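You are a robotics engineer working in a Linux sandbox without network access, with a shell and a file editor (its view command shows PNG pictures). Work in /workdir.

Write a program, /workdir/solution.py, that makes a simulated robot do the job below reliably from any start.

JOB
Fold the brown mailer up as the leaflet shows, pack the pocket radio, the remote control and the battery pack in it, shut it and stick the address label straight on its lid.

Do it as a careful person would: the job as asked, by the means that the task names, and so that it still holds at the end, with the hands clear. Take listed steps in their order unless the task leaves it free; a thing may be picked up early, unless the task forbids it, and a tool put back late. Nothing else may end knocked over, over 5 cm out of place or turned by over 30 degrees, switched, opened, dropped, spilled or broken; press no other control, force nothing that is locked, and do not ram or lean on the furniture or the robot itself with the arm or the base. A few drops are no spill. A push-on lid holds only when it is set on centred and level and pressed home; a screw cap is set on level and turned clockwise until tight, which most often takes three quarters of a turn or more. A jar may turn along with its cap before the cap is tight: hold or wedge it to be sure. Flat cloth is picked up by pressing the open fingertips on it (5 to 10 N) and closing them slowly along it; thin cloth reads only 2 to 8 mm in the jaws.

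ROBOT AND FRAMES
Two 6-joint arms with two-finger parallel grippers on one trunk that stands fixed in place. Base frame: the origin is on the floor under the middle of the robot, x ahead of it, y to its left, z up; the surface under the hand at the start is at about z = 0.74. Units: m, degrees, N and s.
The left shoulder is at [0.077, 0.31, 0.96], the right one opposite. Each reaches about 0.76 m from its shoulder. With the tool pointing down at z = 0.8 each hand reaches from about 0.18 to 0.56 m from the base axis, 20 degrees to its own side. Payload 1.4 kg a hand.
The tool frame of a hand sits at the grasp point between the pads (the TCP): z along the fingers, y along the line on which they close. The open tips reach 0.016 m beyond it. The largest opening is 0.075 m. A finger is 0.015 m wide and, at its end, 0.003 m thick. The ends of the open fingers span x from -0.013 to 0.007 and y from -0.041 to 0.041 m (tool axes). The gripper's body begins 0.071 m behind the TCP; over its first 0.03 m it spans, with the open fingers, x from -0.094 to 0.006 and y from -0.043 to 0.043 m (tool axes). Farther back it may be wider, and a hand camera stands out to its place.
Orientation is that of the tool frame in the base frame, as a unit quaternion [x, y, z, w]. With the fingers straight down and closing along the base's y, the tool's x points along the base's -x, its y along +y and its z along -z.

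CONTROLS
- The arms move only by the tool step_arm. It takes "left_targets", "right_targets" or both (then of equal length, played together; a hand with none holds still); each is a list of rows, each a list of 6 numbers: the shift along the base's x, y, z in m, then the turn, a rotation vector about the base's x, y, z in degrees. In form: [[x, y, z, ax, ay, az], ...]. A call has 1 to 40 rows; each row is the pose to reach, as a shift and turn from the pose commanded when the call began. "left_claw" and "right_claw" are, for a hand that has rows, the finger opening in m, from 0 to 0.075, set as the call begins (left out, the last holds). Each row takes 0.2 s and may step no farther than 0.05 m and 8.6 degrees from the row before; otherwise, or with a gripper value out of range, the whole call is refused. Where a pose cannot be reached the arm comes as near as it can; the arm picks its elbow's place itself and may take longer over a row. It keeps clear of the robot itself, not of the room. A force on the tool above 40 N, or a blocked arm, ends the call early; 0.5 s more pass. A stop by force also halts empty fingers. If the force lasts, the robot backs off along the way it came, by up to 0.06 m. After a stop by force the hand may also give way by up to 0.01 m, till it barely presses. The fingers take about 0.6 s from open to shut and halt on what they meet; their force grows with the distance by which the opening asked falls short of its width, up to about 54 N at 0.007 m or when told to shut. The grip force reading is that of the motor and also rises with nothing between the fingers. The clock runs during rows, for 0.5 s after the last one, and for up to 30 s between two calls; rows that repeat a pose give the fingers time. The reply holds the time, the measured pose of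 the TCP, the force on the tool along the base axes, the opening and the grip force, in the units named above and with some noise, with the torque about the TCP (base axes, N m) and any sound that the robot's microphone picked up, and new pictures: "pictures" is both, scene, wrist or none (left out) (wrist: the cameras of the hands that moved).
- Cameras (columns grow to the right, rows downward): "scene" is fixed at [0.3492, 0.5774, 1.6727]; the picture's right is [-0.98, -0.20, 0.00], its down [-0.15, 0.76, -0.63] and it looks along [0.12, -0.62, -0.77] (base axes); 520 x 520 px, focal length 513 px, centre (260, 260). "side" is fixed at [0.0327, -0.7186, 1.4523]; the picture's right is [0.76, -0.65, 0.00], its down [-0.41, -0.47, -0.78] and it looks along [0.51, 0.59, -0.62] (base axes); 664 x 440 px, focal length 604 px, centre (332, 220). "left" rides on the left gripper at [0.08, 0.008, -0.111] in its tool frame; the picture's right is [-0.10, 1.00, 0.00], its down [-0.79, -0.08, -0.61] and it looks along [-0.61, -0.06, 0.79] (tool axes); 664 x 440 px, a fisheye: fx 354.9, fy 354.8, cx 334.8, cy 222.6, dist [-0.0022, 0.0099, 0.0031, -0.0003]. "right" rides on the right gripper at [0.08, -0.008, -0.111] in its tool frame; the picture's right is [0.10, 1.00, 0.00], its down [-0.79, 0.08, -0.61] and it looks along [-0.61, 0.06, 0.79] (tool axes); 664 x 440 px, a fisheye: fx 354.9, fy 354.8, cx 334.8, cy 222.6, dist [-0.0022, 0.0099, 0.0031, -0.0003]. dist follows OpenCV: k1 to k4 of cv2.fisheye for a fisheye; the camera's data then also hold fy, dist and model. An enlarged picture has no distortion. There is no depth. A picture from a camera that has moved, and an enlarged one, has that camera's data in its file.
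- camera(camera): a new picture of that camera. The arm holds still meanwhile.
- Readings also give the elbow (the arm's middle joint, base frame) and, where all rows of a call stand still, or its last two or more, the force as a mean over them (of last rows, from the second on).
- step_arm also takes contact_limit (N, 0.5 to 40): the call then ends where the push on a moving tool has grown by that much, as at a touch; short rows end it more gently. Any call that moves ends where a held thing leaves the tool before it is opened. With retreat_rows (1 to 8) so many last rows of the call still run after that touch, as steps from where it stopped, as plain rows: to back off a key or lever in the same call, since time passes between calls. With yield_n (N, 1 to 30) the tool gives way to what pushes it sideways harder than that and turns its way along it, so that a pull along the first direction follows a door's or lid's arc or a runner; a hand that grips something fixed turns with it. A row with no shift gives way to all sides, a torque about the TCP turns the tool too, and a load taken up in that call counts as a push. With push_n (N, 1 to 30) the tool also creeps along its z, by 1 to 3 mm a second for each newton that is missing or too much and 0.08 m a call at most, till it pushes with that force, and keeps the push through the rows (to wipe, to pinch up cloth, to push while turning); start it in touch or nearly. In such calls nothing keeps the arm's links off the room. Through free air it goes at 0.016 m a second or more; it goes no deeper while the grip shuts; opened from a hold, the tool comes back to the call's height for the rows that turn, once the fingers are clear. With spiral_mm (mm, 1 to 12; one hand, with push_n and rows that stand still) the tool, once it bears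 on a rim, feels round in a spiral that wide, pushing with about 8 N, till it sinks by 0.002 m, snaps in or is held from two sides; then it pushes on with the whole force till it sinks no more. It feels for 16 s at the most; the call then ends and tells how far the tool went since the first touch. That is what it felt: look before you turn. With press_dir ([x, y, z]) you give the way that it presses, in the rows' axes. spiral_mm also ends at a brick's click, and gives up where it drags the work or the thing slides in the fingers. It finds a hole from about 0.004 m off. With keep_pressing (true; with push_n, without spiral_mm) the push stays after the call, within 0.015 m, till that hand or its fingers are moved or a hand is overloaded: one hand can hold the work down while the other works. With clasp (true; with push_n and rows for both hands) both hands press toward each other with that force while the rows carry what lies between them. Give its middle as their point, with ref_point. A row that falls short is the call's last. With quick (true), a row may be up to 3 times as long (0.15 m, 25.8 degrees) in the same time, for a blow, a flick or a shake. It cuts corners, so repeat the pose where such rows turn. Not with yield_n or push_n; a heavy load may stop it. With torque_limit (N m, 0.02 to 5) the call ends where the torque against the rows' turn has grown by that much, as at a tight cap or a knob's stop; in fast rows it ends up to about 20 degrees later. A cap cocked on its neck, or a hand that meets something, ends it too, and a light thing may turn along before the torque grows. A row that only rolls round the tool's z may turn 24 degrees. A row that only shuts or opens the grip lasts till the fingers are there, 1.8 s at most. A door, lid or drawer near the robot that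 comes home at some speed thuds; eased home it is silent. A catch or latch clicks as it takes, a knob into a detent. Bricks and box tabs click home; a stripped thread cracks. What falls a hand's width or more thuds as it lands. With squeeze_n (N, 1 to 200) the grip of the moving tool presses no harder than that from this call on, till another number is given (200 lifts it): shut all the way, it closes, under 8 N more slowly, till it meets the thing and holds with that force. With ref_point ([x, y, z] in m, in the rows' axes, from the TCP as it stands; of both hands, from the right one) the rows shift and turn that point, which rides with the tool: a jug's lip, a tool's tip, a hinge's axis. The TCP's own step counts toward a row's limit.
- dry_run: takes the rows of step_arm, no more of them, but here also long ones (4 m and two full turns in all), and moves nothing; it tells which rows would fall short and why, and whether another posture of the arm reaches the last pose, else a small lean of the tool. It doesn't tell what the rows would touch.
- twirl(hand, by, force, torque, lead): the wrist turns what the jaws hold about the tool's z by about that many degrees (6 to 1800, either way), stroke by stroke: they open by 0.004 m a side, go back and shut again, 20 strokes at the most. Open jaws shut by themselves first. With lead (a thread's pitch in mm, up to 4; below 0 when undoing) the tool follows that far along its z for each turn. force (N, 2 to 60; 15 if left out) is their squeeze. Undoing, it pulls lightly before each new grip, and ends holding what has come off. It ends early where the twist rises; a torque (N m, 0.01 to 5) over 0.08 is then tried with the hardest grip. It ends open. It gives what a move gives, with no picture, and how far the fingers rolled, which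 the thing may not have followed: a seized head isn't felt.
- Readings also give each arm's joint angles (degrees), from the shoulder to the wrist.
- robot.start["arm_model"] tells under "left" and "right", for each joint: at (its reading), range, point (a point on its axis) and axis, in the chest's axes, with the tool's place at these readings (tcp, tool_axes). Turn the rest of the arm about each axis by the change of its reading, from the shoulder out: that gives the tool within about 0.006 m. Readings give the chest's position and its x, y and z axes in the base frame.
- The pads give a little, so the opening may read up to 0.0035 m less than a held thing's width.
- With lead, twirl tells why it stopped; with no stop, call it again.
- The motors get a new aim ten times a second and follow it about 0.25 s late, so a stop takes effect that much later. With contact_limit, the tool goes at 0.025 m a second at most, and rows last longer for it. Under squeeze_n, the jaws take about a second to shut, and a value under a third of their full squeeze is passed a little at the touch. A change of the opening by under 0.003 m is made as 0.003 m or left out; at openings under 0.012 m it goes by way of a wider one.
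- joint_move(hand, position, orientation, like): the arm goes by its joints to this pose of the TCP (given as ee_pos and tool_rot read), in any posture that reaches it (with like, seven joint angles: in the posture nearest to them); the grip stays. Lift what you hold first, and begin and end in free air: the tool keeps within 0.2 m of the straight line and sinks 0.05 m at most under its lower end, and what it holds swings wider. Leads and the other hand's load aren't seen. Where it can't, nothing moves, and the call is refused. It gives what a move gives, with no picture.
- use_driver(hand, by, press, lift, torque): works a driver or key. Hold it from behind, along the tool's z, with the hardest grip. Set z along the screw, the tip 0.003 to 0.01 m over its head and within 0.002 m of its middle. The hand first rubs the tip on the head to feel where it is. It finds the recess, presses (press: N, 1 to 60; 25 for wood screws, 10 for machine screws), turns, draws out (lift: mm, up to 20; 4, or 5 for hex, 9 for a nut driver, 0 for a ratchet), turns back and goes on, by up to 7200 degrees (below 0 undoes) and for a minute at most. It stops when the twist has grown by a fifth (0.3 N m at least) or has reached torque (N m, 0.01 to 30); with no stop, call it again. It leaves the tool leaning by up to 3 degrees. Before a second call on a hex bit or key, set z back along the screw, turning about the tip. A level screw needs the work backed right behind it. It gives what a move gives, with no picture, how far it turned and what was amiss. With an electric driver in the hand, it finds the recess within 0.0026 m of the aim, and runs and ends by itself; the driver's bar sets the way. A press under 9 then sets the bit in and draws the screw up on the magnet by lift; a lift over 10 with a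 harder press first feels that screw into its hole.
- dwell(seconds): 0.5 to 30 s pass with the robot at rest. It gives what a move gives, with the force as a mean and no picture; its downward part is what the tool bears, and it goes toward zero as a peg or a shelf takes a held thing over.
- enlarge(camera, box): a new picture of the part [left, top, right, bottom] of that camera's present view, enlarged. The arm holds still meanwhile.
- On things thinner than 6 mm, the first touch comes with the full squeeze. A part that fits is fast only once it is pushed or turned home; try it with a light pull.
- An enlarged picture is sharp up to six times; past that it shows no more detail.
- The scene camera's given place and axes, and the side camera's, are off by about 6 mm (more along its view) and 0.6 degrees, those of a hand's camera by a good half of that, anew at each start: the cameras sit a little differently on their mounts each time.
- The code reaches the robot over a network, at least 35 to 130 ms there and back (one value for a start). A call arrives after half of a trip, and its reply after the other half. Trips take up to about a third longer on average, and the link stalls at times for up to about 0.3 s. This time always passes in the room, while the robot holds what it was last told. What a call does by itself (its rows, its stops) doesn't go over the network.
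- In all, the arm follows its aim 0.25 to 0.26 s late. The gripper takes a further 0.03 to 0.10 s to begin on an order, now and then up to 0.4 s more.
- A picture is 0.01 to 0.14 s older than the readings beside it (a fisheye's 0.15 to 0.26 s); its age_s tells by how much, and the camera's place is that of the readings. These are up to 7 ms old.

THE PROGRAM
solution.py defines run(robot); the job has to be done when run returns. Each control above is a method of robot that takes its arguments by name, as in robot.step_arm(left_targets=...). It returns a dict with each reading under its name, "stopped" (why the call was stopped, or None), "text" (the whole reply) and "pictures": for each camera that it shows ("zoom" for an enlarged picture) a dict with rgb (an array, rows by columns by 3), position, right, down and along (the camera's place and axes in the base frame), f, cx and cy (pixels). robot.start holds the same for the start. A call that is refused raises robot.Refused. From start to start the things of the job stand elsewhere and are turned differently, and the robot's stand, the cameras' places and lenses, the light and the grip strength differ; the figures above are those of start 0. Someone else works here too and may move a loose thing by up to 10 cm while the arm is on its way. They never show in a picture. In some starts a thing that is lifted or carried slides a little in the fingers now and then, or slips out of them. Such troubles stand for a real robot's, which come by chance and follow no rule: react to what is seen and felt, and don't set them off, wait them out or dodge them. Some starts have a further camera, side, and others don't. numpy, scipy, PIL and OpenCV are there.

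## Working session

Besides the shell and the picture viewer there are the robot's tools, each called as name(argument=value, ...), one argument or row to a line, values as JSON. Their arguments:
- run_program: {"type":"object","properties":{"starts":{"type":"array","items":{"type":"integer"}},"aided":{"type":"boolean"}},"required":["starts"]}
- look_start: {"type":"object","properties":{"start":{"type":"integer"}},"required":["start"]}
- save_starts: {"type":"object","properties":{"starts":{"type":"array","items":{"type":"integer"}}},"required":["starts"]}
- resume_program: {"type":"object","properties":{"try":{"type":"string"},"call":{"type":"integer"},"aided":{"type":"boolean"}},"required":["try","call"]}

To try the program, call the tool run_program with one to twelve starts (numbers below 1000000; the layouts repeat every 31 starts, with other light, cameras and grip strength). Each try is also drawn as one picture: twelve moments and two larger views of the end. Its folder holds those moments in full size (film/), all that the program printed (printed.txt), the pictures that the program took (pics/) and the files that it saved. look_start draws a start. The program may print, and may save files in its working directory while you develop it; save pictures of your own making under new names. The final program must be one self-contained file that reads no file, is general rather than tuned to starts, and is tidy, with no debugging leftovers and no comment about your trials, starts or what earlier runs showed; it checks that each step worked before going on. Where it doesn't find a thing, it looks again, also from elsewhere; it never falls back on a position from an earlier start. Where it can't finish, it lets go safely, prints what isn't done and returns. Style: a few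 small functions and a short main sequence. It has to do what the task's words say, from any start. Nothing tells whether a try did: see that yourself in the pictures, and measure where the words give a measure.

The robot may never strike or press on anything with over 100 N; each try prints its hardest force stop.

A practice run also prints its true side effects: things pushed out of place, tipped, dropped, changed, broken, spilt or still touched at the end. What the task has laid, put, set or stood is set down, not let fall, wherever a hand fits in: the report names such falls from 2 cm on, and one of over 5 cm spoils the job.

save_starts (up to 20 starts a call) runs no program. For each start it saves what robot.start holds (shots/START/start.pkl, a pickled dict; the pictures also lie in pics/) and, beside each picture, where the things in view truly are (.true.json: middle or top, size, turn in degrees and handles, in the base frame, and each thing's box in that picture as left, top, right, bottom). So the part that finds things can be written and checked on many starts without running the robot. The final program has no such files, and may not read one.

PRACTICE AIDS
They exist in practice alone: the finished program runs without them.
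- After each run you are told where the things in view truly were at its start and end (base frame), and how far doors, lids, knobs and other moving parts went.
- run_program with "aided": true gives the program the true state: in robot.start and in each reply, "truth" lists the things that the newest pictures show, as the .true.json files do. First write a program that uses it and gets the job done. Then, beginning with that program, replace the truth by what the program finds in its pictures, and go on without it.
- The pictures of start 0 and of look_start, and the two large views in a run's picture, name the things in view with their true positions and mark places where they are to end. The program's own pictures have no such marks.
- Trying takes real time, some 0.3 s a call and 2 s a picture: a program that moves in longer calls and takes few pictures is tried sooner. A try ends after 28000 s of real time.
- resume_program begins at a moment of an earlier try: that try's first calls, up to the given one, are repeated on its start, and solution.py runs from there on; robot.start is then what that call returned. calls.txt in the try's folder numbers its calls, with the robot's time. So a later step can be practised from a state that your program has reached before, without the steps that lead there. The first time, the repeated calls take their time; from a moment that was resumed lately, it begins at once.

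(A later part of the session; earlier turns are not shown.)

```bash
cd /workdir && cat src/p6_sides.py
```

```text
# ---------------------------------------------------------------- ears and side walls

def beside(job, arm, x, z, lean, opening=0, force=(0, 0), y=-15, pitch=-28):
    """Aim for a hand's inner finger at its side wall; x and the force count outward and up."""
    s = arm.side
    return job.box.aim((s * x, y, z), closing_x(s, lean, pitch), (s * force[0], 0, force[1]), at=(0, s * opening / 2, 0))


def back_axes(angle):
    """Directions up the back wall and out of its inner face."""
    return vec(0, cos(angle), sin(angle)), vec(0, -sin(angle), cos(angle))


def grab_front(job, arm):
    """Take the upright front wall between the fingers."""
    angle = job.fold["front"]

    def aim(radius):
        return job.box.aim(FRONT + arm.side * 55 * X + radius * ray(angle), closing_y(arm.side, 90 - angle, -26))

    job.travel({arm: aim(120)}, claw=35)
    job.go(arm, aim(33), step=20)
    job.go(arm, claw=0, squeeze=200, rest=3)
    if arm.opening < 1:
        raise Trouble("the fingers missed the front wall")
    return Pinch(job, arm, -26)


def side_place(job, arm):
    """Where the mailer gives a hand room to work at its side."""
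    x, now = max(395, job.edge + 75), job.box.pose
    if arm is job.left:
        return x, roomy_y(job, x, -90, -70), -90
    things = neighbours(job)[:, :2]

    def merit(pose):
        job.mailer.put(*pose)
        aims = [beside(job, arm, *point, 50, y=-25) for point in ((270, 55), (250, 27), (215, 20))]
        room = headroom(job, arm, aims + [ear_aim(job, arm, 0, 20, shift=30 * X + 15 * Z)])
        card = job.mailer.posed(job.fold)[0]
        gap = np.linalg.norm(card[card[:, 2] < TABLE + 25, None, :2] - things, axis=2).min()
        return min(room, 15) + min(gap, 15) / 2 - abs(pose[1]) / 25 - abs(pose[2] + 90) / 5 - (pose[0] - x) / 10

    best = max(product((x, x + 20), range(-20, 141, 16), (-98, -90)), key=merit)
    job.mailer.put(*now)
    return best


def ear_aim(job, arm, angle, gap=6, push=0, shift=0):
    """Aim for the shut fingers behind a back ear that is folded by that angle."""
    out, (up, inward) = arm.side * X, back_axes(job.fold["back"])
    along, ahead = out * cos(angle) + inward * sin(angle), inward * cos(angle) - out * sin(angle)
    bearing = np.interp(angle, (0, 40, 80, 110, 140), (5, 15, 45, 62, 72))
    return job.box.aim(BACK + 95 * out + 30 * up + 37 * along - gap * ahead + shift,
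                       pointing(arm.side, np.interp(angle, (80, 140), (55, 42)), bearing, -X), push * ahead)


def fold_back_ear(job, arm, top):
    """Sweep a back ear round, well past square."""
    name, out, aim = arm.name + " back ear", arm.side * X, partial(ear_aim, job, arm)
    start = max(0, job.fold[name] - 10)
    job.travel({arm: aim(start, 20, shift=55 * out + 85 * Z)}, claw=0)
    job.go(arm, aim(start, 20, shift=30 * out + 15 * Z), aim(start, 20), step=20)
    job.go(arm, *[aim(angle, 6, 2.5) for angle in np.arange(start, 81, 10)],
           *[aim(angle, 4, 4) for angle in np.linspace(90, top, 6)], step=12, rest=10)
    job.go(arm, *map(aim, np.linspace(top, 65, 6)), aim(60, 20, shift=10 * out + 45 * Z), step=12)


def fold_front_ear(job, arm, top):
    """The same for a front ear, with the front wall held just short of upright."""
    name, out = arm.name + " front ear", arm.side * X
    start = job.fold[name]

    def aim(angle, height=34, push=0):
        across, inward = 30 * cos(angle) + 13 * sin(angle), 30 * sin(angle) - 9 * cos(angle)
        return job.box.aim(FRONT + (95 + across) * out + height * ray(83) + inward * ray(173), closing_y(arm.side, 7, -35),
                           push * (ray(173) * cos(angle) - out * sin(angle)))

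    job.travel({arm: aim(start - 30, 110)}, claw=0)
    job.go(arm, aim(start - 30), step=20)
    job.go(arm, *[aim(angle, push=2) for angle in np.linspace(start - 15, top, 12)], step=12, rest=4)
    job.go(arm, *map(aim, np.linspace(top, 65, 6)), aim(60, 110), step=12)


def raise_outer(job, arm, pinch):
    """Lift the mailer by its front wall, slip the fingers under the side panel and bend that up."""
    def aim(*where, **more):
        return beside(job, arm, *where, **more)

    held = pinch.aim(83, 8)
    job.travel({arm: aim(275, 120, 30)}, claw=0)
    job.move({pinch.arm: [held.slack(), held.shifted(50 * Z)], arm: [arm.aim, aim(270, 55, 50, y=-25)]})
    job.go(arm, aim(250, 27, 50, y=-25), aim(215, 20, 50, y=-25), step=15)
    job.move({pinch.arm: [held.slack(), held], arm: [aim(213, 32, 50, y=-20), aim(205, 55, 50)]}, step=10)
    job.go(arm, aim(182, 85, 50), aim(140, 92, 50, force=(-1.5, 0)), aim(100, 85, 50, force=(-2, 0)), step=15, rest=12)
    job.go(arm, aim(140, 90, 50), aim(190, 70, 50), aim(235, 110, 45), aim(220, 170, 35), step=20)
    job.expect(arm.name + " outer", 40, 15)
    job.expect(arm.name + " top", 3, 5)


def fold_side(job, arm):
    """Fold one side's ears in and its outer wall up, while the other hand holds the front wall."""
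    pinch = grab_front(job, job.other(arm))
    pinch.slide(*side_place(job, arm), 83)
    for part, fold, top in ("front ear", fold_front_ear, 158), ("back ear", fold_back_ear, 146):
        name = f"{arm.name} {part}"
        for more in 0, 6, 10:
            before = job.fold[name]
            if before < 74:
                fold(job, arm, top + more)
                job.expect(name, 80, 0)
                job.step_back(arm, claw=75)
                pinch.steady(83)
                job.expect(name, job.ear_angle(name) or before, 0)
        if job.fold[name] < 66:
            raise Trouble(f"the {name} would not fold")
    name = arm.name + " outer"
    if job.fold[name] < 28:
        raise_outer(job, arm, pinch)
    pinch.release()
    job.review({name: 0})
    if job.fold[name] < 28:
        raise Trouble(f"the {name} wall would not come up")


def roll_inner(job, arm, steady):
    """Stand the outer wall up and roll the inner wall over it, until both lie between the fingers."""
    def aim(x, *where, **more):
        return beside(job, arm, x, *where, y=np.interp(x, (100, 200), (6, -15)), pitch=np.interp(x, (100, 200), (-37, -28)), **more)

    def over(bend, push=2):
        x, z = min(89, 92 - 45 * sin(bend)), 70 + 45 * cos(bend) + np.interp(bend, (100, 150, 180), (0, 6, 8))
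        lean = np.interp(bend, (50, 90, 120, 150, 180), (50, 35, 22, 10, 0))
        return aim(x, z, lean, min(70, (100 - x) / cos(lean)), (-push * cos(bend), -push * sin(bend) - 1))

    job.travel({arm: aim(235, 165, 35)}, claw=0)
    if job.fold[arm.name + " top"] + job.fold[arm.name + " inner"] < 45:
        job.go(arm, aim(250, 100, 45), aim(240, 55, 50), aim(195, 50, 50), aim(180, 85, 50))
        job.go(arm, aim(140, 95, 50, force=(-1.5, 0)), aim(102, 105, 50, force=(-2, 0)), step=12)
    else:
        job.go(arm, aim(175, 108, 50, 70), claw=70)
    job.move({arm: [aim(102, 105, 50, 70, (-2, 0))], job.other(arm): [steady]}, claw={arm: 70}, step=12, rest=1)
    job.go(arm, aim(80, 104, 50, 70, (-2, 0)), over(55), step=12)
    job.go(arm, over(70), over(85), over(100), claw=60, step=12)
    for bends in (110, 120, 130), (140, 150, 160), (170, 180, 180):
        job.go(arm, *[over(bend, 0) for bend in bends], claw=0, squeeze=20, step=6, rest=2)


def seat_tabs(job, arm):
    """Squeeze the double wall and shear its inner layer down until the tabs click into their slots."""
    def shear(*stages, **options):
        for lean, push in stages:
            job.go(arm, beside(job, arm, 95 - .6 * lean, 31, lean, 0, (0, -push), 6, -37), rest=2, **options)

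    clicks = job.clicks
    for _ in range(3):
        shear((2, 0), (2, 0), claw=0, squeeze=200)
        if arm.opening > 12:
            shear((5, 0), (8, 0))
        shear((0, 0), claw=0, squeeze=20)
        shear((0, 8), (-4, 12), (-8, 12), (-12, 12), (-12, 18))
        shear((-6, 0), (3, 0), claw=24)
        if job.clicks > clicks:
            break
    shear((3, 0), claw=0, squeeze=200)
    shear((-2, 12), (-6, 15), (-10, 15))
    shear((-2, 0), claw=30)
    job.go(arm, beside(job, arm, 95, 120, 0))


def hold_back_ear(job, arm):
    """Draw the back wall upright by its folded ear; returns the aim that holds it firmly there."""
    start = job.fold["back"]

    def aim(wall, push=0, back=0, x=97):
        (up, inward), tool = back_axes(wall), closing_x(1, 0, 39 - wall)
        return job.box.aim(BACK + arm.side * x * X + 42 * up + 24 * inward - back * tool[:, 2], tool, (0, 0, -push),
                           (0, -arm.side * push / 25, 0))

    pinch = grab_front(job, job.other(arm))
    pinch.slide(max(400, job.fold["x"]), np.clip(job.fold["y"], -20, 50), -90, 85)
    job.travel({arm: aim(start, back=130, x=104)}, claw=35)
    job.go(arm, aim(start, back=50, x=104), aim(start, x=104), step=20)
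    job.go(arm, aim(start, x=100), claw=0, squeeze=200, rest=3)
    if arm.opening < 1:
        raise Trouble("the fingers missed the back ear")
    job.go(arm, *[aim(wall, 14 * share) for wall, share in np.linspace((start, 0), (82, 1), 8)[1:]], rest=2)
    job.expect("back", 82, 6)
    pinch.release()
    job.step_back(pinch.arm, claw=75)
    job.look(pinch.arm)
    return aim(88 + (82 - job.fold["back"]) / 2, 16)


def hold_side(job, arm, place, push):
    """Take a finished side wall between the fingers, slide the mailer to a place and bear down."""
    def aim(z, down=0):
        return beside(job, arm, 95, z, 0, force=(0, -down), y=-5, pitch=-45)

    job.travel({arm: aim(125)}, claw=35)
    job.go(arm, aim(35), step=20)
    job.go(arm, claw=0, squeeze=200, rest=3)
    if not 5 < arm.opening < 14:
        raise Trouble("the fingers missed the side wall")
    job.mailer.put(*place)
    job.go(arm, aim(35), aim(35, push), step=15, turn=4, rest=1)
    return arm.aim


def leave_side(job, arm):
    job.go(arm, arm.aim.slack())
    job.go(arm, claw=25, rest=1)
    job.go(arm, arm.aim.shifted(30 * Z - job.box.axes @ Y * 10), beside(job, arm, 96, 125, 0, y=-5, pitch=-38))


def lock_side(job, arm):
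    """Roll one inner wall over and lock it, while the other hand keeps the front and back walls up."""
    other, names = job.other(arm), [f"{arm.name} {part}" for part in ("outer", "top", "inner")]
    if job.fold[names[0]] > 80:
        return
    second = job.fold[other.name + " outer"] > 80
    steady = hold_side(job, other, side_place(job, arm), 12) if second else hold_back_ear(job, other)
    if second:
        job.step_back(arm, claw=75)
        job.look(arm)
    roll_inner(job, arm, steady)
    for name in names:
        job.expect(name, 90, 8)
    if not second:
        job.expect("back", 88, 4)
    seat_tabs(job, arm)
    leave_side(job, other)
    job.review(dict.fromkeys(names, 45) | ({} if second else {"back": 50}))
    if job.fold[names[0]] < 80:
        raise Trouble(f"the {arm.name} side wall did not lock")
    for name in *names, arm.name + " front ear", arm.name + " back ear":
        job.expect(name, 90, 0)
    for name in "front", "back":
        job.expect(name, 89, 0)
    job.expect("lid", 2, 4)


def fold_left(job):
    fold_side(job, job.left)


def fold_right(job):
    fold_side(job, job.right)


def lock_left(job):
    lock_side(job, job.left)


def lock_right(job):
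    lock_side(job, job.right)
```

```bash
cd /workdir && cat src/p7_pack.py src/p8_lid.py
```

```text
# ---------------------------------------------------------------- packing

def shift_box(job, place):
    """Clamp the folded mailer between the two hands and slide it to a place, unless it lies there."""
    def aims(*stages):
        return {arm: [beside(job, arm, x, z, 25, force=(-clamp, 0), y=2, pitch=-38) for x, z, clamp in stages] for arm in job.arms}

    for _ in range(4):
        if (abs(job.box.pose - place) < (9, 12, 4)).all():
            return
        before = {key: job.fold[key] for key in ("x", "y", "yaw")}
        job.travel({arm: path[0] for arm, path in aims((140, 100, 0)).items()}, claw=0)
        job.move(aims((115, 36, 0), (102, 36, 0), (102, 36, 7)), step=15)
        job.mailer.put(*place)
        job.move(aims((102, 36, 7)), step=12, turn=3, rest=1)
        job.move(aims((102, 36, 0), (115, 36, 0), (140, 100, 0)), step=15)
        job.review(before)
    raise Trouble("the mailer would not slide into place")


def grasp_aim(thing, across, turn, roll, pitch):
    """Aim for the open fingers on either side of a thing, the lower one just over the table."""
    height = 1 - 6 * sin(pitch) + (across / 2 + 9) * sin(abs(roll))
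    return thing.place.aim(height * Z, spin(2, turn) @ closing_y(-1, roll, pitch))


def best_grasp(job, name):
    """The handiest way to take a thing: the room that it leaves, and its width, turn, roll and pitch."""
    (length, width, _), arm = SIZES[name], job.left
    card, found = job.mailer.posed(job.fold)[0], [(-99, None)]
    for roll, pitch, turn in product((0, 7, -7), (-15, -25, -35), (0, 90, 180)):
        grasp = length if turn == 90 else width, turn, roll, pitch
        aims = [grasp_aim(job.items[name], *grasp).shifted(up * Z) for up in (0, 50)]
        if grasp[0] < 60 and arm.margin(*aims) > 4 and found[-1][0] < 10:
            opening = grasp[0] + 18
            found.append((min(10, headroom(job, arm, aims, opening, name), *[clearance(arm, a, opening, card) for a in aims]), grasp))
    return max(found, key=lambda option: option[0])


def packing_place(job):
    """Where the mailer leaves room to pick the things up, turned so that the wrist clears its lid."""
    now, others = job.box.pose, neighbours(job)

    def merit(pose):
        job.mailer.put(*pose)
        gap = np.linalg.norm(job.mailer.posed(job.fold)[0][:, None] - others, axis=2).min()
        rooms = [best_grasp(job, name)[0] for name in job.items]
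        room = headroom(job, job.right, [beside(job, job.right, 95, 35, 0, y=-5, pitch=-45)], 35)
        return min(gap - 8, room, 10) + rooms[0] + min(rooms) + 4 * (pose is now) - abs(pose[1] + 25) / 50

    places = [vec(max(395, job.edge + 110), y, -64) for y in range(25, -130, -25)]
    best = max(places + [now] * (abs(now - places[0]) < (15, 160, 6)).all().item(), key=merit)
    job.mailer.put(*now)
    return best


def pick(job, name):
    """Take a thing off the table; returns the width held and the hand's pitch."""
    arm, thing = job.left, job.items[name]
    room, grasp = best_grasp(job, name)
    if room < 0:
        raise Trouble(f"there is no way to take the {name}")
    across = grasp[0]
    for above in [grasp_aim(thing, *grasp).shifted(up * Z) for up in (140, 50)]:
        if arm.margin(above) > 2:
            job.travel({arm: above}, claw=across + 18, rest=1)
    view = View(job, arm)
    if not lies_at(view, thing, thing.place.pose, 15):
        raise Trouble(f"the {name} is not where it was")
    settle(view, thing)
    aim = grasp_aim(thing, *grasp)
    job.go(arm, aim.shifted(22 * Z))
    job.go(arm, aim, step=5)
    if arm.point()[2] > aim.tip[2] + 5:
        raise Trouble(f"a finger came down on the {name}")
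    job.go(arm, claw=0, squeeze=40, rest=3)
    if not across - 6 < arm.opening < across + 3:
        raise Trouble(f"the fingers missed the {name}")
    return across, grasp[3]


def over_pile(job, pitch, *point):
    return job.box.aim(point, closing_y(-1, 8, pitch))


def stow(job, name, level, across, pitch):
    """Carry a thing low round the lid's wing and set it on the pile; after trouble, put it back."""
    arm, aim, trail = job.left, partial(over_pile, job, pitch), [job.left.aim]

    def carry(*aims):
        for goal in aims:
            job.travel({arm: goal}, claw=across - 8)
            trail.append(goal)
            if arm.opening < across - 6:
                job.items[name].put(*arm.point()[:2], -90)
                raise Trouble(f"the {name} slipped from the fingers")

    try:
        carry(arm.aim.shifted(25 * Z))
        y, turn = job.tip(arm)[1], arm.joints(aim(-232, -3, 45)) - arm.q
        if y > 20 or abs(turn[5]) > 70:
            carry(Aim(job.box.base((-290, np.clip(y, 130, 220), 36)), arm.pose(arm.q + turn / 4)[1], np.zeros(6)),
                  aim(-290, 130, 36), aim(-260, 40, 40))
        carry(aim(-232, -3, 45))
        job.look(job.right)
        carry(aim(-185, -5, 100), aim(-100, -5, 100), aim(-15, -5, 100), aim(0, 3, 80))
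        low = max(level + 3 - 6 * sin(pitch) + across / 2 * sin(8), 87 - 76 * cos(pitch))
        job.go(arm, aim(0, 6, low + 15), step=12)
        job.go(arm, aim(0, 6, low), step=5, rest=1)
    except Trouble:
        for goal in trail[::-1] * (arm.opening > across - 6):
            job.travel({arm: goal}, step=15)
        raise
    job.go(arm, claw=across + 6, rest=3)
    job.go(arm, aim(0, 4, 75), aim(-10, -10, 115), step=15)


def lies_inside(job, name, level):
    """Whether a look into the mailer from above shows a thing on top of the pile."""
    arm, thing, outside = job.left, deepcopy(job.items[name]), over_pile(job, -15, -170, -35, 135)
    if job.tip(arm)[0] < -100:
        job.travel({arm: outside})
    job.go(arm, over_pile(job, -15, -10, -10, 115), claw=65, rest=1)
    view, thing.height = View(job, arm), thing.height + level
    job.go(arm, outside)
    return seen_near(view, thing, job.box.pose[:2], range(-180, 0, 4)) and (abs(job.box.local(thing.place.origin)) < (70, 35, 1)).all()


def pack(job):
    """Pile the things up in the mailer, the widest first."""
    for name, thing in list(job.items.items()):
        level = 3 + sum(size[2] for packed, size in SIZES.items() if packed not in job.items)
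        if name != job.last_taken or not lies_inside(job, name, level):
            shift_box(job, packing_place(job))
            find(job, job.left, {name: thing}, thing.place.pose[:2])
            grip, job.last_taken = pick(job, name), name
            stow(job, name, level, *grip)
            if not lies_inside(job, name, level):
                raise Trouble(f"the {name} is not in the mailer")
        del job.items[name]
        job.review()


# ---------------------------------------------------------------- the lid

LID, WINGS = vec(0, 54, 69.5), ("left wing", "right wing")


def lid_axes(angle):
    """Directions along the lid or its flap, away from the hinge, and out of its outer face."""
    return vec(0, -sin(angle), cos(angle)), vec(0, cos(angle), sin(angle))


def fold_wings(job):
    """Pinch both wings, turn them in, and lower the lid by them until the side walls keep them folded."""
    lid, start = job.fold["lid"] - 1, {arm: job.fold[arm.name + " wing"] for arm in job.arms}

    def aim(arm, lid, wing, effort=0, back=0, out=0):
        along, outer = lid_axes(lid)
        span = arm.side * X * cos(wing) - outer * sin(wing)
        z, x = -along * cos(28) - span * sin(28), span * cos(28) - along * sin(28)
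        torque = np.radians(.085 * lid * X - .094 * wing * arm.side * along)
        apart = spin(1, arm.side * wing / 12)
        return job.box.aim(LID + arm.side * (87.3 + out) * X + 71 * along + 44 * span - back * z, apart @ axes(z, np.cross(z, x)),
                           -1.5 * effort * Z, effort * torque)

    job.travel({arm: aim(arm, lid, start[arm], back=60, out=40) for arm in job.arms}, claw=40)
    job.both(lambda arm: [aim(arm, lid, start[arm], back=45), aim(arm, lid, start[arm])], step=15)
    job.both(lambda arm: [arm.aim], claw=0, squeeze=25, rest=5)
    if min(arm.opening for arm in job.arms) < 1:
        raise Trouble("the fingers missed a wing")
    job.both(lambda arm: [aim(arm, lid, wing, 1) for wing in np.linspace(start[arm], 96, 9)], rest=1)
    job.both(lambda arm: [aim(arm, angle, 96, 1) for angle in np.linspace(lid, 49, 10)], step=8, rest=12)
    job.both(lambda arm: [aim(arm, angle, wing) for angle, wing in np.linspace((49, 96), (29, 90), 5)], step=8, rest=1)
    job.both(lambda arm: [arm.aim], claw=24, rest=2)
    job.both(lambda arm: [aim(arm, 29, 90, back=40), aim(arm, 29, 90, back=50, out=70)], step=15)
    for name in WINGS:
        job.expect(name, 86, 0)
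    check_lid(job, (27, job.fold["flap"]), arms=job.arms)


def check_lid(job, *states, arms=()):
    """Step back and see in which of these states (angles of lid and flap) the lid is, and that its wings are in."""
    folds = [{"lid": lid, "flap": flap} for lid, flap in states]
    for name, angle in folds[0].items():
        job.expect(name, angle, 10)
    job.step_back(*arms or [job.right], claw=75)
    job.look(*arms or [job.right], or_else=folds[1:] + [dict.fromkeys(WINGS, 55) | {"lid": 12}])
    if min(job.fold[name] for name in WINGS) < 70:
        raise Trouble("a wing sprang out of the mailer")


def come_over(job, aim, claw=0):
    """Bring the right hand in from its side, clear of the lid's edge."""
    job.travel({job.right: aim.shifted(job.box.axes @ (150, 0, 20))}, claw=claw)
    job.go(job.right, aim.shifted(20 * Z), aim)


def press_lid(job, stages, x, pitch):
    """Push the lid down with the shut right fingers, through stages of its angle and the force on it."""
    def aim(angle, push=0, gap=0):
        along, outer = lid_axes(angle)
        return job.box.aim(LID + x * X + 88 * along + (4 + gap) * outer, closing_y(1, 6, pitch), -push * outer)

    come_over(job, aim(job.fold["lid"], gap=25))
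    job.go(job.right, *[aim(*stage) for stage in stages], step=8, rest=10)
    job.go(job.right, *[aim(angle) for angle in np.linspace(stages[-1][0], 60, 4)], aim(58, gap=25), step=12)
    job.go(job.right, job.box.aim((130, -5, 165), closing_y(1, 6, pitch)))


class Backstop:
    """The left fingers behind the back wall, which take up what the right ones push."""

    def __init__(self, job):
        self.job = job
        if job.tip(job.left)[2] > 70:
            job.travel({job.left: self.aim(90, 130, x=-140)}, claw=0)
            job.go(job.left, self.aim(88, 110), self.aim(80, 85), self.aim(72, 50), step=25)
        job.go(job.left, self.aim(), step=5)

    def aim(self, y=58, z=50, push=0, x=0):
        return self.job.box.aim((x, y, z), closing_y(-1, np.interp(z, (50, 110), (-14, -7)), -44), -push * Y)

    def push(self, *aims, step=5, rest=1, **options):
        job = self.job
        pushes = [max(0, aim.load[:3] @ job.box.axes @ Y - .7) for aim in aims]
        job.move({job.right: list(aims), job.left: [self.aim(push=push) for push in pushes]}, step=step, rest=rest, **options)

    def leave(self):
        self.job.go(self.job.left, self.aim(75), self.aim(88, 100, x=-50), self.aim(75, 140, x=-200), step=25)


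def on_flap(job, lid, flap, radius, tool, gap, push=0, drag=0, x=-4, at=(0, 0, 0)):
    """Aim for a point of the right fingers on the outer face of the tuck flap."""
    along, outer = lid_axes(lid + flap)
    return job.box.aim(LID + x * X + 105 * lid_axes(lid)[0] + radius * along + gap * outer, tool, drag * along - push * outer, at=at)


def crease_flap(job):
    """Bear on the flap with the lid down until its crease gives, then push its end in under the lid."""
    def on_face(lid, flap, push=0, gap=3):
        return on_flap(job, lid, flap, 50, closing_y(1, 14, -25), gap, push)

    def at_end(y, z, push=0):
        return job.box.aim((-4, y, z), closing_y(1, 20, -22), (0, push, -push / 10))

    if job.fold["lid"] < 52:
        press_lid(job, [(angle, (angle - 28) / 20) for angle in np.linspace(job.fold["lid"], 87, 8)], 8, -35)
        check_lid(job, (62, job.fold["flap"]))
    stop = Backstop(job)
    come_over(job, on_face(job.fold["lid"], job.fold["flap"], gap=25))
    stop.push(*[on_face(*stage) for stage in ((job.fold["lid"], job.fold["flap"]), (70, 2, 1), (80, 4, 2), (88, 8, 3),
                                              (88, 20, 4), (88, 32, 5), (87, 46, 6))], step=8, rest=8)
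    stop.push(on_face(88, 22), on_face(70, 22), on_face(60, 20, gap=15), at_end(-125, 150), step=12)
    stop.push(at_end(-125, 98), at_end(-108, 98), step=15)
    stop.push(at_end(-100, 94, 5), at_end(-88, 86, 6), at_end(-72, 80, 5.5), at_end(-56, 78, 5), at_end(-42, 78, 4.5),
              at_end(-34, 78, 4.5), rest=8)
    stop.push(at_end(-50, 80, 2), at_end(-75, 95), at_end(-105, 125), step=12)
    job.go(job.right, job.right.aim.shifted(job.box.axes @ (130, 0, 25)))
    check_lid(job, (39, 63), (58, 25))
    if job.fold["flap"] < 50:
        raise Trouble("the flap would not fold")


def tuck_flap(job):
    """With one finger on the flap and the other over the lid, steer the flap's end inside the front wall."""
    def aim(lid, flap, push=0, drag=0, gap=1.4):
        return on_flap(job, lid, flap, 34, closing_y(1, 28, -35), gap, push, drag, 12, (5, 20, 0))

    def low(y, z, push=0, down=0):
        return job.box.aim((8, y, z), closing_y(1, 22, -35), (0, push, -down))

    stop, lid, flap = Backstop(job), job.fold["lid"], job.fold["flap"]
    come_over(job, aim(lid, flap - 13, gap=26), 40)
    stop.push(aim(lid, flap - 5, gap=7), step=12)
    stop.push(aim(lid, flap), aim((lid + 41) / 2, flap + 12, 2), aim(41, 90, 3.5, -1), aim(43, 105, 4.5), aim(45, 120, 5))
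    stop.push(aim(55, 120, 5, 1.5), aim(64, 116, 4, 2), low(-26, 82, 2.5, 5), rest=3)
    stop.push(low(-25, 88), claw={job.right: 66}, step=12, rest=3)
    job.go(job.right, low(-32, 108), low(-40, 150), low(-40, 160).shifted(job.box.axes @ (130, 0, 0)), step=20)
    check_lid(job, (67, 105), (50, 72))
    if job.fold["flap"] < 85:
        raise Trouble("the flap did not go in")
    stop.leave()


def shut(job):
    """Fold the wings in, crease and tuck the flap, and press the lid home."""
    if min(job.fold[name] for name in WINGS) < 70:
        shift_box(job, (max(415, job.edge + 75), 0, -90))
        fold_wings(job)
    if job.fold["flap"] < 50:
        crease_flap(job)
    if job.fold["flap"] < 85:
        tuck_flap(job)
    press_lid(job, [(job.fold["lid"], 0), (80, 2), (90, 3), (90, 10)], 0, -25)
    check_lid(job, (91, 89), (62, 105), (50, 65), arms=job.arms)
    if job.fold["lid"] < 86:
        raise Trouble("the lid does not stay shut")
    job.expect("lid", 91, 0)
    job.expect("flap", 89, 0)


# ---------------------------------------------------------------- the label

PEEL = (10, 0), (20, 2), (25, 10), (25, 20), (25, 35), (15, 55), (0, 100)      # tilt and lift
LABEL_SPOT = vec(20, 0, 70.5)


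def corner_aim(job, arm, pitch, tilt=0, up=0, back=0):
    """Aim for the fingers at the label's free corner, tilted about a line across the label."""
    turn = spin(1, -arm.side * tilt)
    return job.label.place.aim(turn @ (22 * arm.side, -33 - back, 6) + (20 * arm.side, 0, 75 + up),
                               turn @ closing_y(-arm.side, 68, pitch))


def laying_aim(place, arm, pitch, up=0, back=0):
    """Aim that lays a label, held by its corner, on a place."""
    return place.aim((42 * arm.side, -32 - back, 8.5 + up), closing_y(-arm.side, 60, pitch))


def label_place(job):
    return Place(*job.box.base(LABEL_SPOT)[:2], job.fold["yaw"], TABLE + LABEL_SPOT[2])


def plan_label(job):
    """The hand and its pitch that peel the label most easily, and where the mailer should lie for them."""
    def peeling_room(arm, pitch):
        aims = [corner_aim(job, arm, pitch, *stage) for stage in ((0, 0, 22), (0, 70, 22), *PEEL[2::2])]
        return min(25, headroom(job, arm, aims, 26, "feeder")) - abs(pitch - 20) / 5 + 3 * arm.side

    def laying_room(pose):
        place = Place(*pose, TABLE + LABEL_SPOT[2])
        aims = [laying_aim(place, arm, pitch, *shift) for shift in ((0, 32), (0, 0), (90, 0))]
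        card = job.mailer.posed(job.fold | dict(zip(("x", "y", "yaw"), pose)))[0]
        room = min(headroom(job, arm, aims, 8), clearance(arm, corner_aim(job, arm, pitch, 0, 0, 22), 26, card))
        return min(25, room) - np.abs(pose - vec(425, 0, -90)).sum() / 10

    arm, pitch = max(product(job.arms, range(-10, 51, 10)), key=lambda choice: peeling_room(*choice))
    return arm, pitch, max(product((430, 455), range(-30, 91, 30), -90 + arm.side * vec(10, 20, 30)), key=laying_room)


def peel_label(job, arm, pitch):
    """Pinch the corner that stands off the feeder and peel the label off from that end."""
    aim, other = partial(corner_aim, job, arm, pitch), job.other(arm)
    job.travel({other: Place(300, -500 * other.side, -90).aim(220 * Z, closing_x(1))})
    job.travel({arm: aim(0, 70, 22)}, claw=26, rest=1)
    if not lies_at(View(job, arm), job.label, job.label.place.pose, 12):
        raise Trouble("the label is not where it was")
    job.go(arm, aim(0, 0, 22), step=15)
    job.go(arm, aim(), step=8)
    job.go(arm, claw=0, squeeze=200, rest=4)
    for stage in PEEL:
        job.go(arm, aim(*stage), step=4, turn=4, rest=2)
        if np.linalg.norm(arm.force()) > 9:
            job.go(arm, aim(), step=6)
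            raise Trouble("the label would not peel off")


def label_on_lid(job, arm):
    return lies_at(View(job, arm), Sheet.plain("white", 100, 91, LABEL_SPOT[2]), label_place(job).pose, 25)


def dab(job, arm, spots):
    """Press on one spot of the label after another, and stay on the last; wiping would drag the mailer along."""
    aims = [label_place(job).aim((*spot, 0), closing_y(arm.side, -5, -38), (0, 0, -8)) for spot in spots]
    job.travel({arm: aims[0].shifted(50 * Z)}, claw=0)
    path = [stage for aim in aims for stage in (aim.shifted(10 * Z), aim.slack(), aim, aim, aim.slack(), aim.shifted(10 * Z))]
    job.go(arm, *path[:-2], step=20, rest=1)


def lift_off(job, arm):
    job.go(arm, arm.aim.slack(), arm.aim.shifted(40 * Z), step=15)
    job.review()


def lay_label(job):
    """Bring the label to the lid and lower it once, since it sticks at a touch; pin it and let it go."""
    if label_on_lid(job, job.left):
        return
    find(job, job.right, {"address label": job.label}, job.label.place.pose[:2])
    arm, pitch, place = plan_label(job)
    other = job.other(arm)
    job.review()
    shift_box(job, place)
    peel_label(job, arm, pitch)

    def held(*shift):
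        return laying_aim(label_place(job), arm, pitch, *shift)

    job.travel({arm: held(120, 20)})
    job.step_back(other)
    job.look(other)
    job.travel({arm: held(85)}, rest=4)
    job.go(arm, held(), step=5, rest=2)
    if not label_on_lid(job, other):
        raise Trouble("the label is not on the lid")
    dab(job, other, [(arm.side * x, y) for x, y in ((-38, 30), (-38, -10), (-8, 30))])
    job.go(arm, claw=8, rest=5)
    job.go(arm, held(0, 32), step=4)
    job.go(arm, held(40, 32), held(80))
    lift_off(job, other)


def press_label(job):
    """Press the label on all over, toward the corner by which it was held."""
    arm = job.left if job.fold["yaw"] > -90 else job.right
    dab(job, arm, [(-arm.side * x, y) for x in range(-40, 41, 20) for y in (34, 0, -34)])
    lift_off(job, arm)
    if not label_on_lid(job, arm):
        raise Trouble("the label is not on the lid")
```

```bash
cd /workdir && cat dv/base.py sm lg lw sub.py; cat dv/w.py; ls runs | tail -8
```

```text
import pickle, time, sys, glob, traceback, copy
np.set_printoptions(precision=1, suppress=True, linewidth=200)
LOG=open('log.txt','w',buffering=1)
import types; sys.modules['sol']=types.ModuleType('sol')
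for _n,_c in list(globals().items()):
    if isinstance(_c,type) and _c.__module__==__name__: _c.__module__='sol'; setattr(sys.modules['sol'],_n,_c)
_print=print
def log(*a): _print(*a,file=LOG)
def short(n): return ''.join(w[0].upper() if w in('left','right') else w[:2] for w in n.split())
def print(*a,**k):
    _print(*a,**k); log('PRINT',*a)
class Link:
    def __init__(s, r): s.r=r; s.start=r.start; s.Refused=r.Refused; s.n=0; s.truth={}; s.last=r.start; s.pics=0
    def __getattr__(s, n):
        if n.startswith('__'): raise AttributeError(n)
        def f(**k):
            a=getattr(s.r,n)(**k); s.last=a if 'time_s' in a else s.last; s.call=a; s.n+=1; s.pics+=len(a.get('pictures') or ())
            if a.get('pictures'): s.truth.update({t['name']:t for t in a.get('truth') or ()})
            return a
        return f
def true_folds(T):
    D={}
    for n,t in T.items():
        if 'now' in t:
            n=n[13:].replace(' wall top',' top').replace(' wall','').replace('tuck ','').replace('lid wing','wing'); D[n]=t['now']
    return D
def where():
    return '<'.join('%s:%d'%(f.name,f.lineno) for f in traceback.extract_stack()[::-1] if f.name not in('where','step_back','review','fold_left','fold_right','lock_left','lock_right','raise_walls','shear','play','move','go','both','travel','dlook','dplay','run','<module>','<lambda>','attempt','dfind','drive') and 'solution' in f.filename)
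def dump(job):
    link,job.link=job.link,None
    try: return pickle.dumps({k:v for k,v in job.__dict__.items() if k!='views'})
    finally: job.link=link
_look,_play,_View,_find=Job.look,Robot.play,View,find
SEEN=[]; CASES=[]; JOB=[]
class View(_View):
    def __init__(s,robot,arm,picture=None):
        super().__init__(robot,arm,picture); SEEN.append(dict(arm=arm.name,q=arm.q,read=arm.read,lens={k:v for k,v in s.lens.items() if k!='rgb'},jpg=cv2.imencode('.png',s.lens['rgb'])[1]))
def dlook(job,*a,**k):
    job.link.truth={}; SEEN.clear(); before=dump(job); b=dict(job.fold); t=time.process_time(); err=None
    try: r=_look(job,*a,**k)
    except Trouble as e: err=e
    T=job.link.truth; F=true_folds(T); m=T.get('brown mailer')
    CASES.append(dict(job=before,seen=list(SEEN),truth=copy.deepcopy(T),where=where(),after=dict(job.fold)))
    txt=' '.join('%s=%.0f>%.0f(%s)~%.0f'%(short(n),b[n],job.fold[n],'%.0f'%F[n] if n in F else '?',job.mailer.doubt.get(n,0)) for n in job.mailer.panels if abs(job.fold[n])>2.5 or abs(F.get(n,0))>2.5)
    log('LOOK',len(CASES)-1,'#%d'%job.link.n,where(),'m%.2f'%getattr(job,'match',0),'%.1fs'%(time.process_time()-t),vec(b['x'],b['y'],b['yaw']),'>',job.box.pose,'err',job.box.pose-vec(m['centre'][0]*1e3,m['centre'][1]*1e3,m['yaw']) if m else '?',txt)
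    if err: raise err
    return r
Job.look=dlook
_ear=Job.ear_angle
def dear(job,name):
    a=_ear(job,name); log('EAR',name,a,true_folds(job.link.truth).get(name)); return a
Job.ear_angle=dear
def dfind(job,arm,things,*a):
    job.link.truth={}; SEEN.clear(); before=dump(job)
    try: return _find(job,arm,things,*a)
    finally:
        T=job.link.truth; CASES.append(dict(job=before,seen=list(SEEN),truth=copy.deepcopy(T),where=where()))
        for n,t in things.items(): log('FIND',len(CASES)-1,len(SEEN),n,t.place.pose,t.place.pose-vec(*np.array(T[n]['centre'][:2])*1e3,T[n]['yaw']) if n in T else '?')
find=dfind
_sn=seen_near
def seen_near(view,thing,spot,*a):
    b=copy.deepcopy(thing); r=_sn(view,thing,spot,*a); w=where()
    if 'spot_in' not in w: CASES.append(dict(job=dump(JOB[0]),seen=SEEN[-1:],truth=copy.deepcopy(JOB[0].link.truth),where=w,thing=b,args=(spot,*a)))
    log('NEAR',len(CASES)-1,w[15:55],r,thing.place.pose[:2]-spot,round(thing.state['yaw']),'m%.2f'%getattr(thing,'match',0)); return r
def keep(job,arm=None):
    job.link.truth={}; View(job,arm or job.right)
    CASES.append(dict(job=dump(job),seen=SEEN[-1:],truth=copy.deepcopy(job.link.truth),where=where())); log('KEEP',len(CASES)-1,where())
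def dplay(job,rows,options):
    e=''
    try: _play(job,rows,options)
    except Trouble as x: e='!! '+str(x); raise
    finally:
        log('  #%d t%.0f'%(job.link.n,job.link.last['time_s']),where(),*['%s%s>%s o%.1f f%s s%.0f'%(a.name[0].upper(),job.box.local(rows[a][-1].tip).round().astype(int),job.tip(a).round().astype(int),a.opening,(job.box.axes.T@a.force()).round().astype(int),a.strain) for a in rows],job.link.last.get('heard') or '',e,(job.link.last.get('stopped') or '')[:40],*['other s%.0f'%a.strain for a in job.arms if a not in rows and a.aim.load.any()])
        if WATCH&{f.name for f in traceback.extract_stack()}: watch(job)
AT=[]; WATCH=set(); CAMS=['scene']
def watch(job):
    job.link.truth={}; last=job.link.last
    for c in CAMS:
        if c in job.link.start['pictures'] or c in('left','right','scene'): job.link.camera(camera=c)
    job.link.last=last
    T=job.link.truth; F=true_folds(T); m=T.get('brown mailer')
    def tb(n):
        if 'brown mailer '+n not in T or not m: return ''
        return ' %s@%s'%(short(n),Place(m['centre'][0]*1e3,m['centre'][1]*1e3,m['yaw']).local(np.array(T['brown mailer '+n]['centre'])*1e3).round(1))
    log('    W',*[tb(n) for n in AT],' '.join('%s=%.0f'%(short(n),v) for n,v in F.items() if abs(v)>2.5 and (n in job.loose or abs(v-job.fold.get(n,0))>8)),(job.box.pose-vec(m['centre'][0]*1e3,m['centre'][1]*1e3,m['yaw'])).round() if m else '')
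Robot.play=dplay
def drive(r,FROM=None,upto=99,steps=None):
    job=Job(Link(r)); JOB[:]=[job]; first=0; marks=[]; t0=time.time()
    if r.start['time_s']>0:
        for f in glob.glob(f'/workdir/runs/{FROM}_*/marks.pkl'):
            for t,k,n,state,pos in pickle.load(open(f,'rb')):
                if abs(t-r.start['time_s'])<.06 and np.allclose(pos,r.start['left_ee_pos'],atol=3e-4): job.__dict__.update(pickle.loads(state),link=job.link); first=k; job.link.n=n
        assert first,'no mark'
    try:
        for k,step in list(enumerate(STEPS))[first:upto] if steps is None else enumerate(steps,first):
            log('STEP',k,step.__name__); attempt(job,step)
            job.link.dwell(seconds=.5); marks.append((job.link.last['time_s'],k+1,job.link.n,dump(job),job.link.last['left_ee_pos'])); log('MARK',k+1,'call',job.link.n,'t',job.link.last['time_s'],'real %.0f'%(time.time()-t0),'pics',job.link.pics)
        print('all done',job.link.n,'calls')
    except Trouble as e: print('FAILED',k,step.__name__,e); log('FAILED',e)
    except Exception: _print(traceback.format_exc()[-900:]); log(traceback.format_exc())
    job.link.truth={}
    for c in job.link.start['pictures'] if 'truth' in r.start and r.start['time_s']==0 else ('scene','left','right'): job.link.camera(camera=c)
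    T=job.link.truth; m=T.get('brown mailer')
    if m:
        B=Place(m['centre'][0]*1e3,m['centre'][1]*1e3,m['yaw']); log('END',B.pose,' '.join('%s=%.0f'%(short(n),v) for n,v in true_folds(T).items()),*['%s%s%+.0f'%(short(n),B.local(np.array(T[n]['centre'])*1e3).round(),(T[n]['yaw']-m['yaw']+90)%180-90) for n in('address label',*SIZES) if n in T])
    pickle.dump(marks,open('marks.pkl','wb')); pickle.dump(CASES,open('cases.pkl','wb'))
#!/bin/bash
# ./sm RUN : troubles, marks and end state of every start of a run
for d in /workdir/runs/$1_*; do echo "== $(basename $d) marks: $(grep MARK $d/log.txt | awk '{printf "%s:%s ",$2,$4}') t=$(grep MARK $d/log.txt | tail -1 | awk '{print $6}')"; awk '/^  #/{n=$1} /^PRINT|^END|Traceback|Error/{print n,$0}' $d/log.txt | sed 's/  */ /g' | cut -c1-220; done
#!/bin/bash
# ./lg RUN_startN [from-call to-call] : overview (STEP/LOOK/PRINT) or the moves between two calls
f=$(ls -d /workdir/runs/$1*|head -1)/log.txt
if [ -z "$2" ]; then grep -v '^  ' $f | sed 's/<drive:[0-9]*//; s/ [0-9.]*s \[/ [/; s/  */ /g; s/\[ /[/g; s/ \]/]/g; s/~[0-9]*//g' | cut -c1-${W:-210}; grep '!!' $f | cut -c1-200
else awk -v a=$2 -v b=$3 '/^  #/{n=substr($1,2)+0} n>=a&&n<=b' $f | sed 's/<[a-z_]*:[0-9]*//g; s/  */ /g; s/\[ /[/g; s/ \]/]/g' | cut -c1-${W:-170}; fi
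#!/usr/bin/env python3
# ./lw RUN_startN a b : moves with the watch lines merged
import re,sys,glob
L=open(glob.glob('/workdir/runs/%s*/log.txt'%sys.argv[1])[0]).read().split('\n'); a,b=map(int,sys.argv[2:4]); out=[]; n=0
for l in L:
    if l.startswith('  #'): n=int(l.split()[0][1:])
    if not a<=n<=b: continue
    l2=re.sub(r' o[\d.]+',lambda m:m[0] if float(m[0][2:])>.05 and float(m[0][2:])<15 else '',re.sub(r'<[a-z_]*:[0-9]*','',re.sub(' +',' ',l))).replace('[ ','[').replace(' ]',']').replace('. ',' ').replace('.]',']')
    if l.startswith('  #'): out.append(re.sub(r' t\d+','',l2))
    elif l.startswith('    W'): out[-1]+='|'+l2[3:]
    elif l.startswith('LOOK'): out.append(re.sub(r' \w+=(-?\d+)>\1\([^)]*\)~\d+','',l2))
    else: out.append(l2)
print('\n'.join(o[:230] for o in out))
def sub(p,*pairs):
    p=p if '/' in p or p.endswith('.py') else __import__('glob').glob('/workdir/src/%s*.py'%p)[0]
    s=open(p).read()
    for a,b in zip(pairs[::2],pairs[1::2]):
        assert a in s,(p,a); s=s.replace(a,b)
    open(p,'w').write(s)
def attempt(job,step,_a=attempt):
    return step(job)
_push=Backstop.push
def dpush(s,*aims,**k):
    if 'tuck_flap' not in where(): return _push(s,*aims,**k)
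    for a in aims: _push(s,a,**k)
#Backstop.push=dpush
CAMS[:]=['scene','side']; AT[:]=['tuck flap']
WATCH={'tuck_flap'}
def run(r): drive(r,FROM='127',steps=[shut])
129_start3
130_start3
131_start1
131_start4
131_start5
131_start6
131_start7
131_start8
```

```bash
cd /workdir; sed -n 1,45p src/p2_eyes.py; ./lw 131_start4 8 24 | cut -c1-200
```

```text
# ---------------------------------------------------------------- shapes

def rectangle(length, width):
    return [(a * length / 2, b * width / 2) for a, b in ((-1, -1), (1, -1), (1, 1), (-1, 1))]


def mailer_panels():
    """Each panel's parent, a point and the direction of its hinge, and its outline when flat."""
    def both_halves(half):
        return half + [(-x, y) for x, y in half[::-1]]

    ear = [(95, 57), (142, 57.5), (145, 60), (145, 104), (120, 119), (95, 120)]
    panels = {
        "base": (None, (0, 0), (1, 0), rectangle(196.6, 108)),
        "front": ("base", (0, -54), (-1, 0), both_halves([(3, -112), (7, -114.5), (10, -121.5), (95, -121.5), (95, -54)])),
        "back": ("base", (0, 54), (1, 0), both_halves([(95, 54), (95, 122.2)])),
        "lid": ("back", (0, 122.2), (1, 0), both_halves([(87.3, 122.2), (87.3, 227.4)])),
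        "flap": ("lid", (0, 227.4), (1, 0), both_halves([(83, 227.4), (83, 271), (80.5, 280), (74, 286.5), (65, 289)]))}
    right = {
        "front ear": ("front", 95, [(x, -y) for x, y in ear]),
        "back ear": ("back", 95, ear),
        "outer": ("base", 98.3, [(98.3, -55), (166.3, -55), (166.3, 55), (98.3, 55)]),
        "top": ("outer", 166.3, [(166.3, -51.5), (173.1, -51.5), (173.1, 51.5), (166.3, 51.5)]),
        "inner": ("top", 173.1, [(173.1, -51.5), (240, -48.5), (240, 48.5), (173.1, 51.5)]),
        "wing": ("lid", 87.3, [(87.3, 125), (104, 128.5), (120, 138), (135, 151.5), (147, 168), (147, 199), (87.3, 219.5)])}
    for (name, (parent, hinge, outline)), (word, s) in product(right.items(), (("left", -1), ("right", 1))):
        panels[f"{word} {name}"] = (parent if parent in panels else f"{word} {parent}", (s * hinge, 0), (0, -s),
                                    [(s * x, y) for x, y in outline])
    return panels


class Sheet:
    """Hinged panels of one tint; its state is its place and the angle of each fold."""

    def __init__(self, tint, panels, height, thickness=0.0):
        self.tint, self.panels, self.height, self.thickness = tint, panels, height, thickness
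        self.state = dict.fromkeys(["x", "y", "yaw", *panels], 0.0)
        self.doubt, self.yaws, self.least_match = {}, (-180, 0), .3
        samples = []
        for k, (*_, outline) in enumerate(panels.values()):
            for a, b in zip(np.array(outline), np.roll(outline, -1, 0)):
                length = np.linalg.norm(b - a)
                samples += [(k, *(a + t * (b - a)), 0, *(b - a) / length, 0)
 #10 survey:857 L[310 75 125]>[310 77 121] f[0 1 3] s3 R[310 -165 125]>[310 -166 126] f[0 0 0] s2 
 #13 survey:857 L[390 80 135]>[389 80 137] f[2 -1 -1] s2 R[390 -170 135]>[388 -172 136] f[0 0 0] s2 
 #16 survey:857 L[360 75 125]>[358 75 126] f[2 -2 -2] s2 R[360 -165 125]>[358 -165 125] f[0 0 1] s2 
 #19 survey:857 L[350 85 140]>[349 85 143] f[0 0 -1] s3 R[350 -175 140]>[349 -176 142] f[0 0 -1] s3 
 #22 find:845 L[-479 49 179]>[-480 50 184] f[0 1 -3] s1 
NEAR -1 spot_in:830 False [90 100] -132 m0.00
NEAR -1 spot_in:830 True [-93.4 -72.2] -90 m0.91
NEAR -1 spot_in:830 True [-21.7 -139] -79 m0.45
 #24 find:845 L[-432 113 162]>[-433 117 163] f[0 1 -2] s6 
NEAR -1 spot_in:830 False [86 -124] -12 m0.00
```

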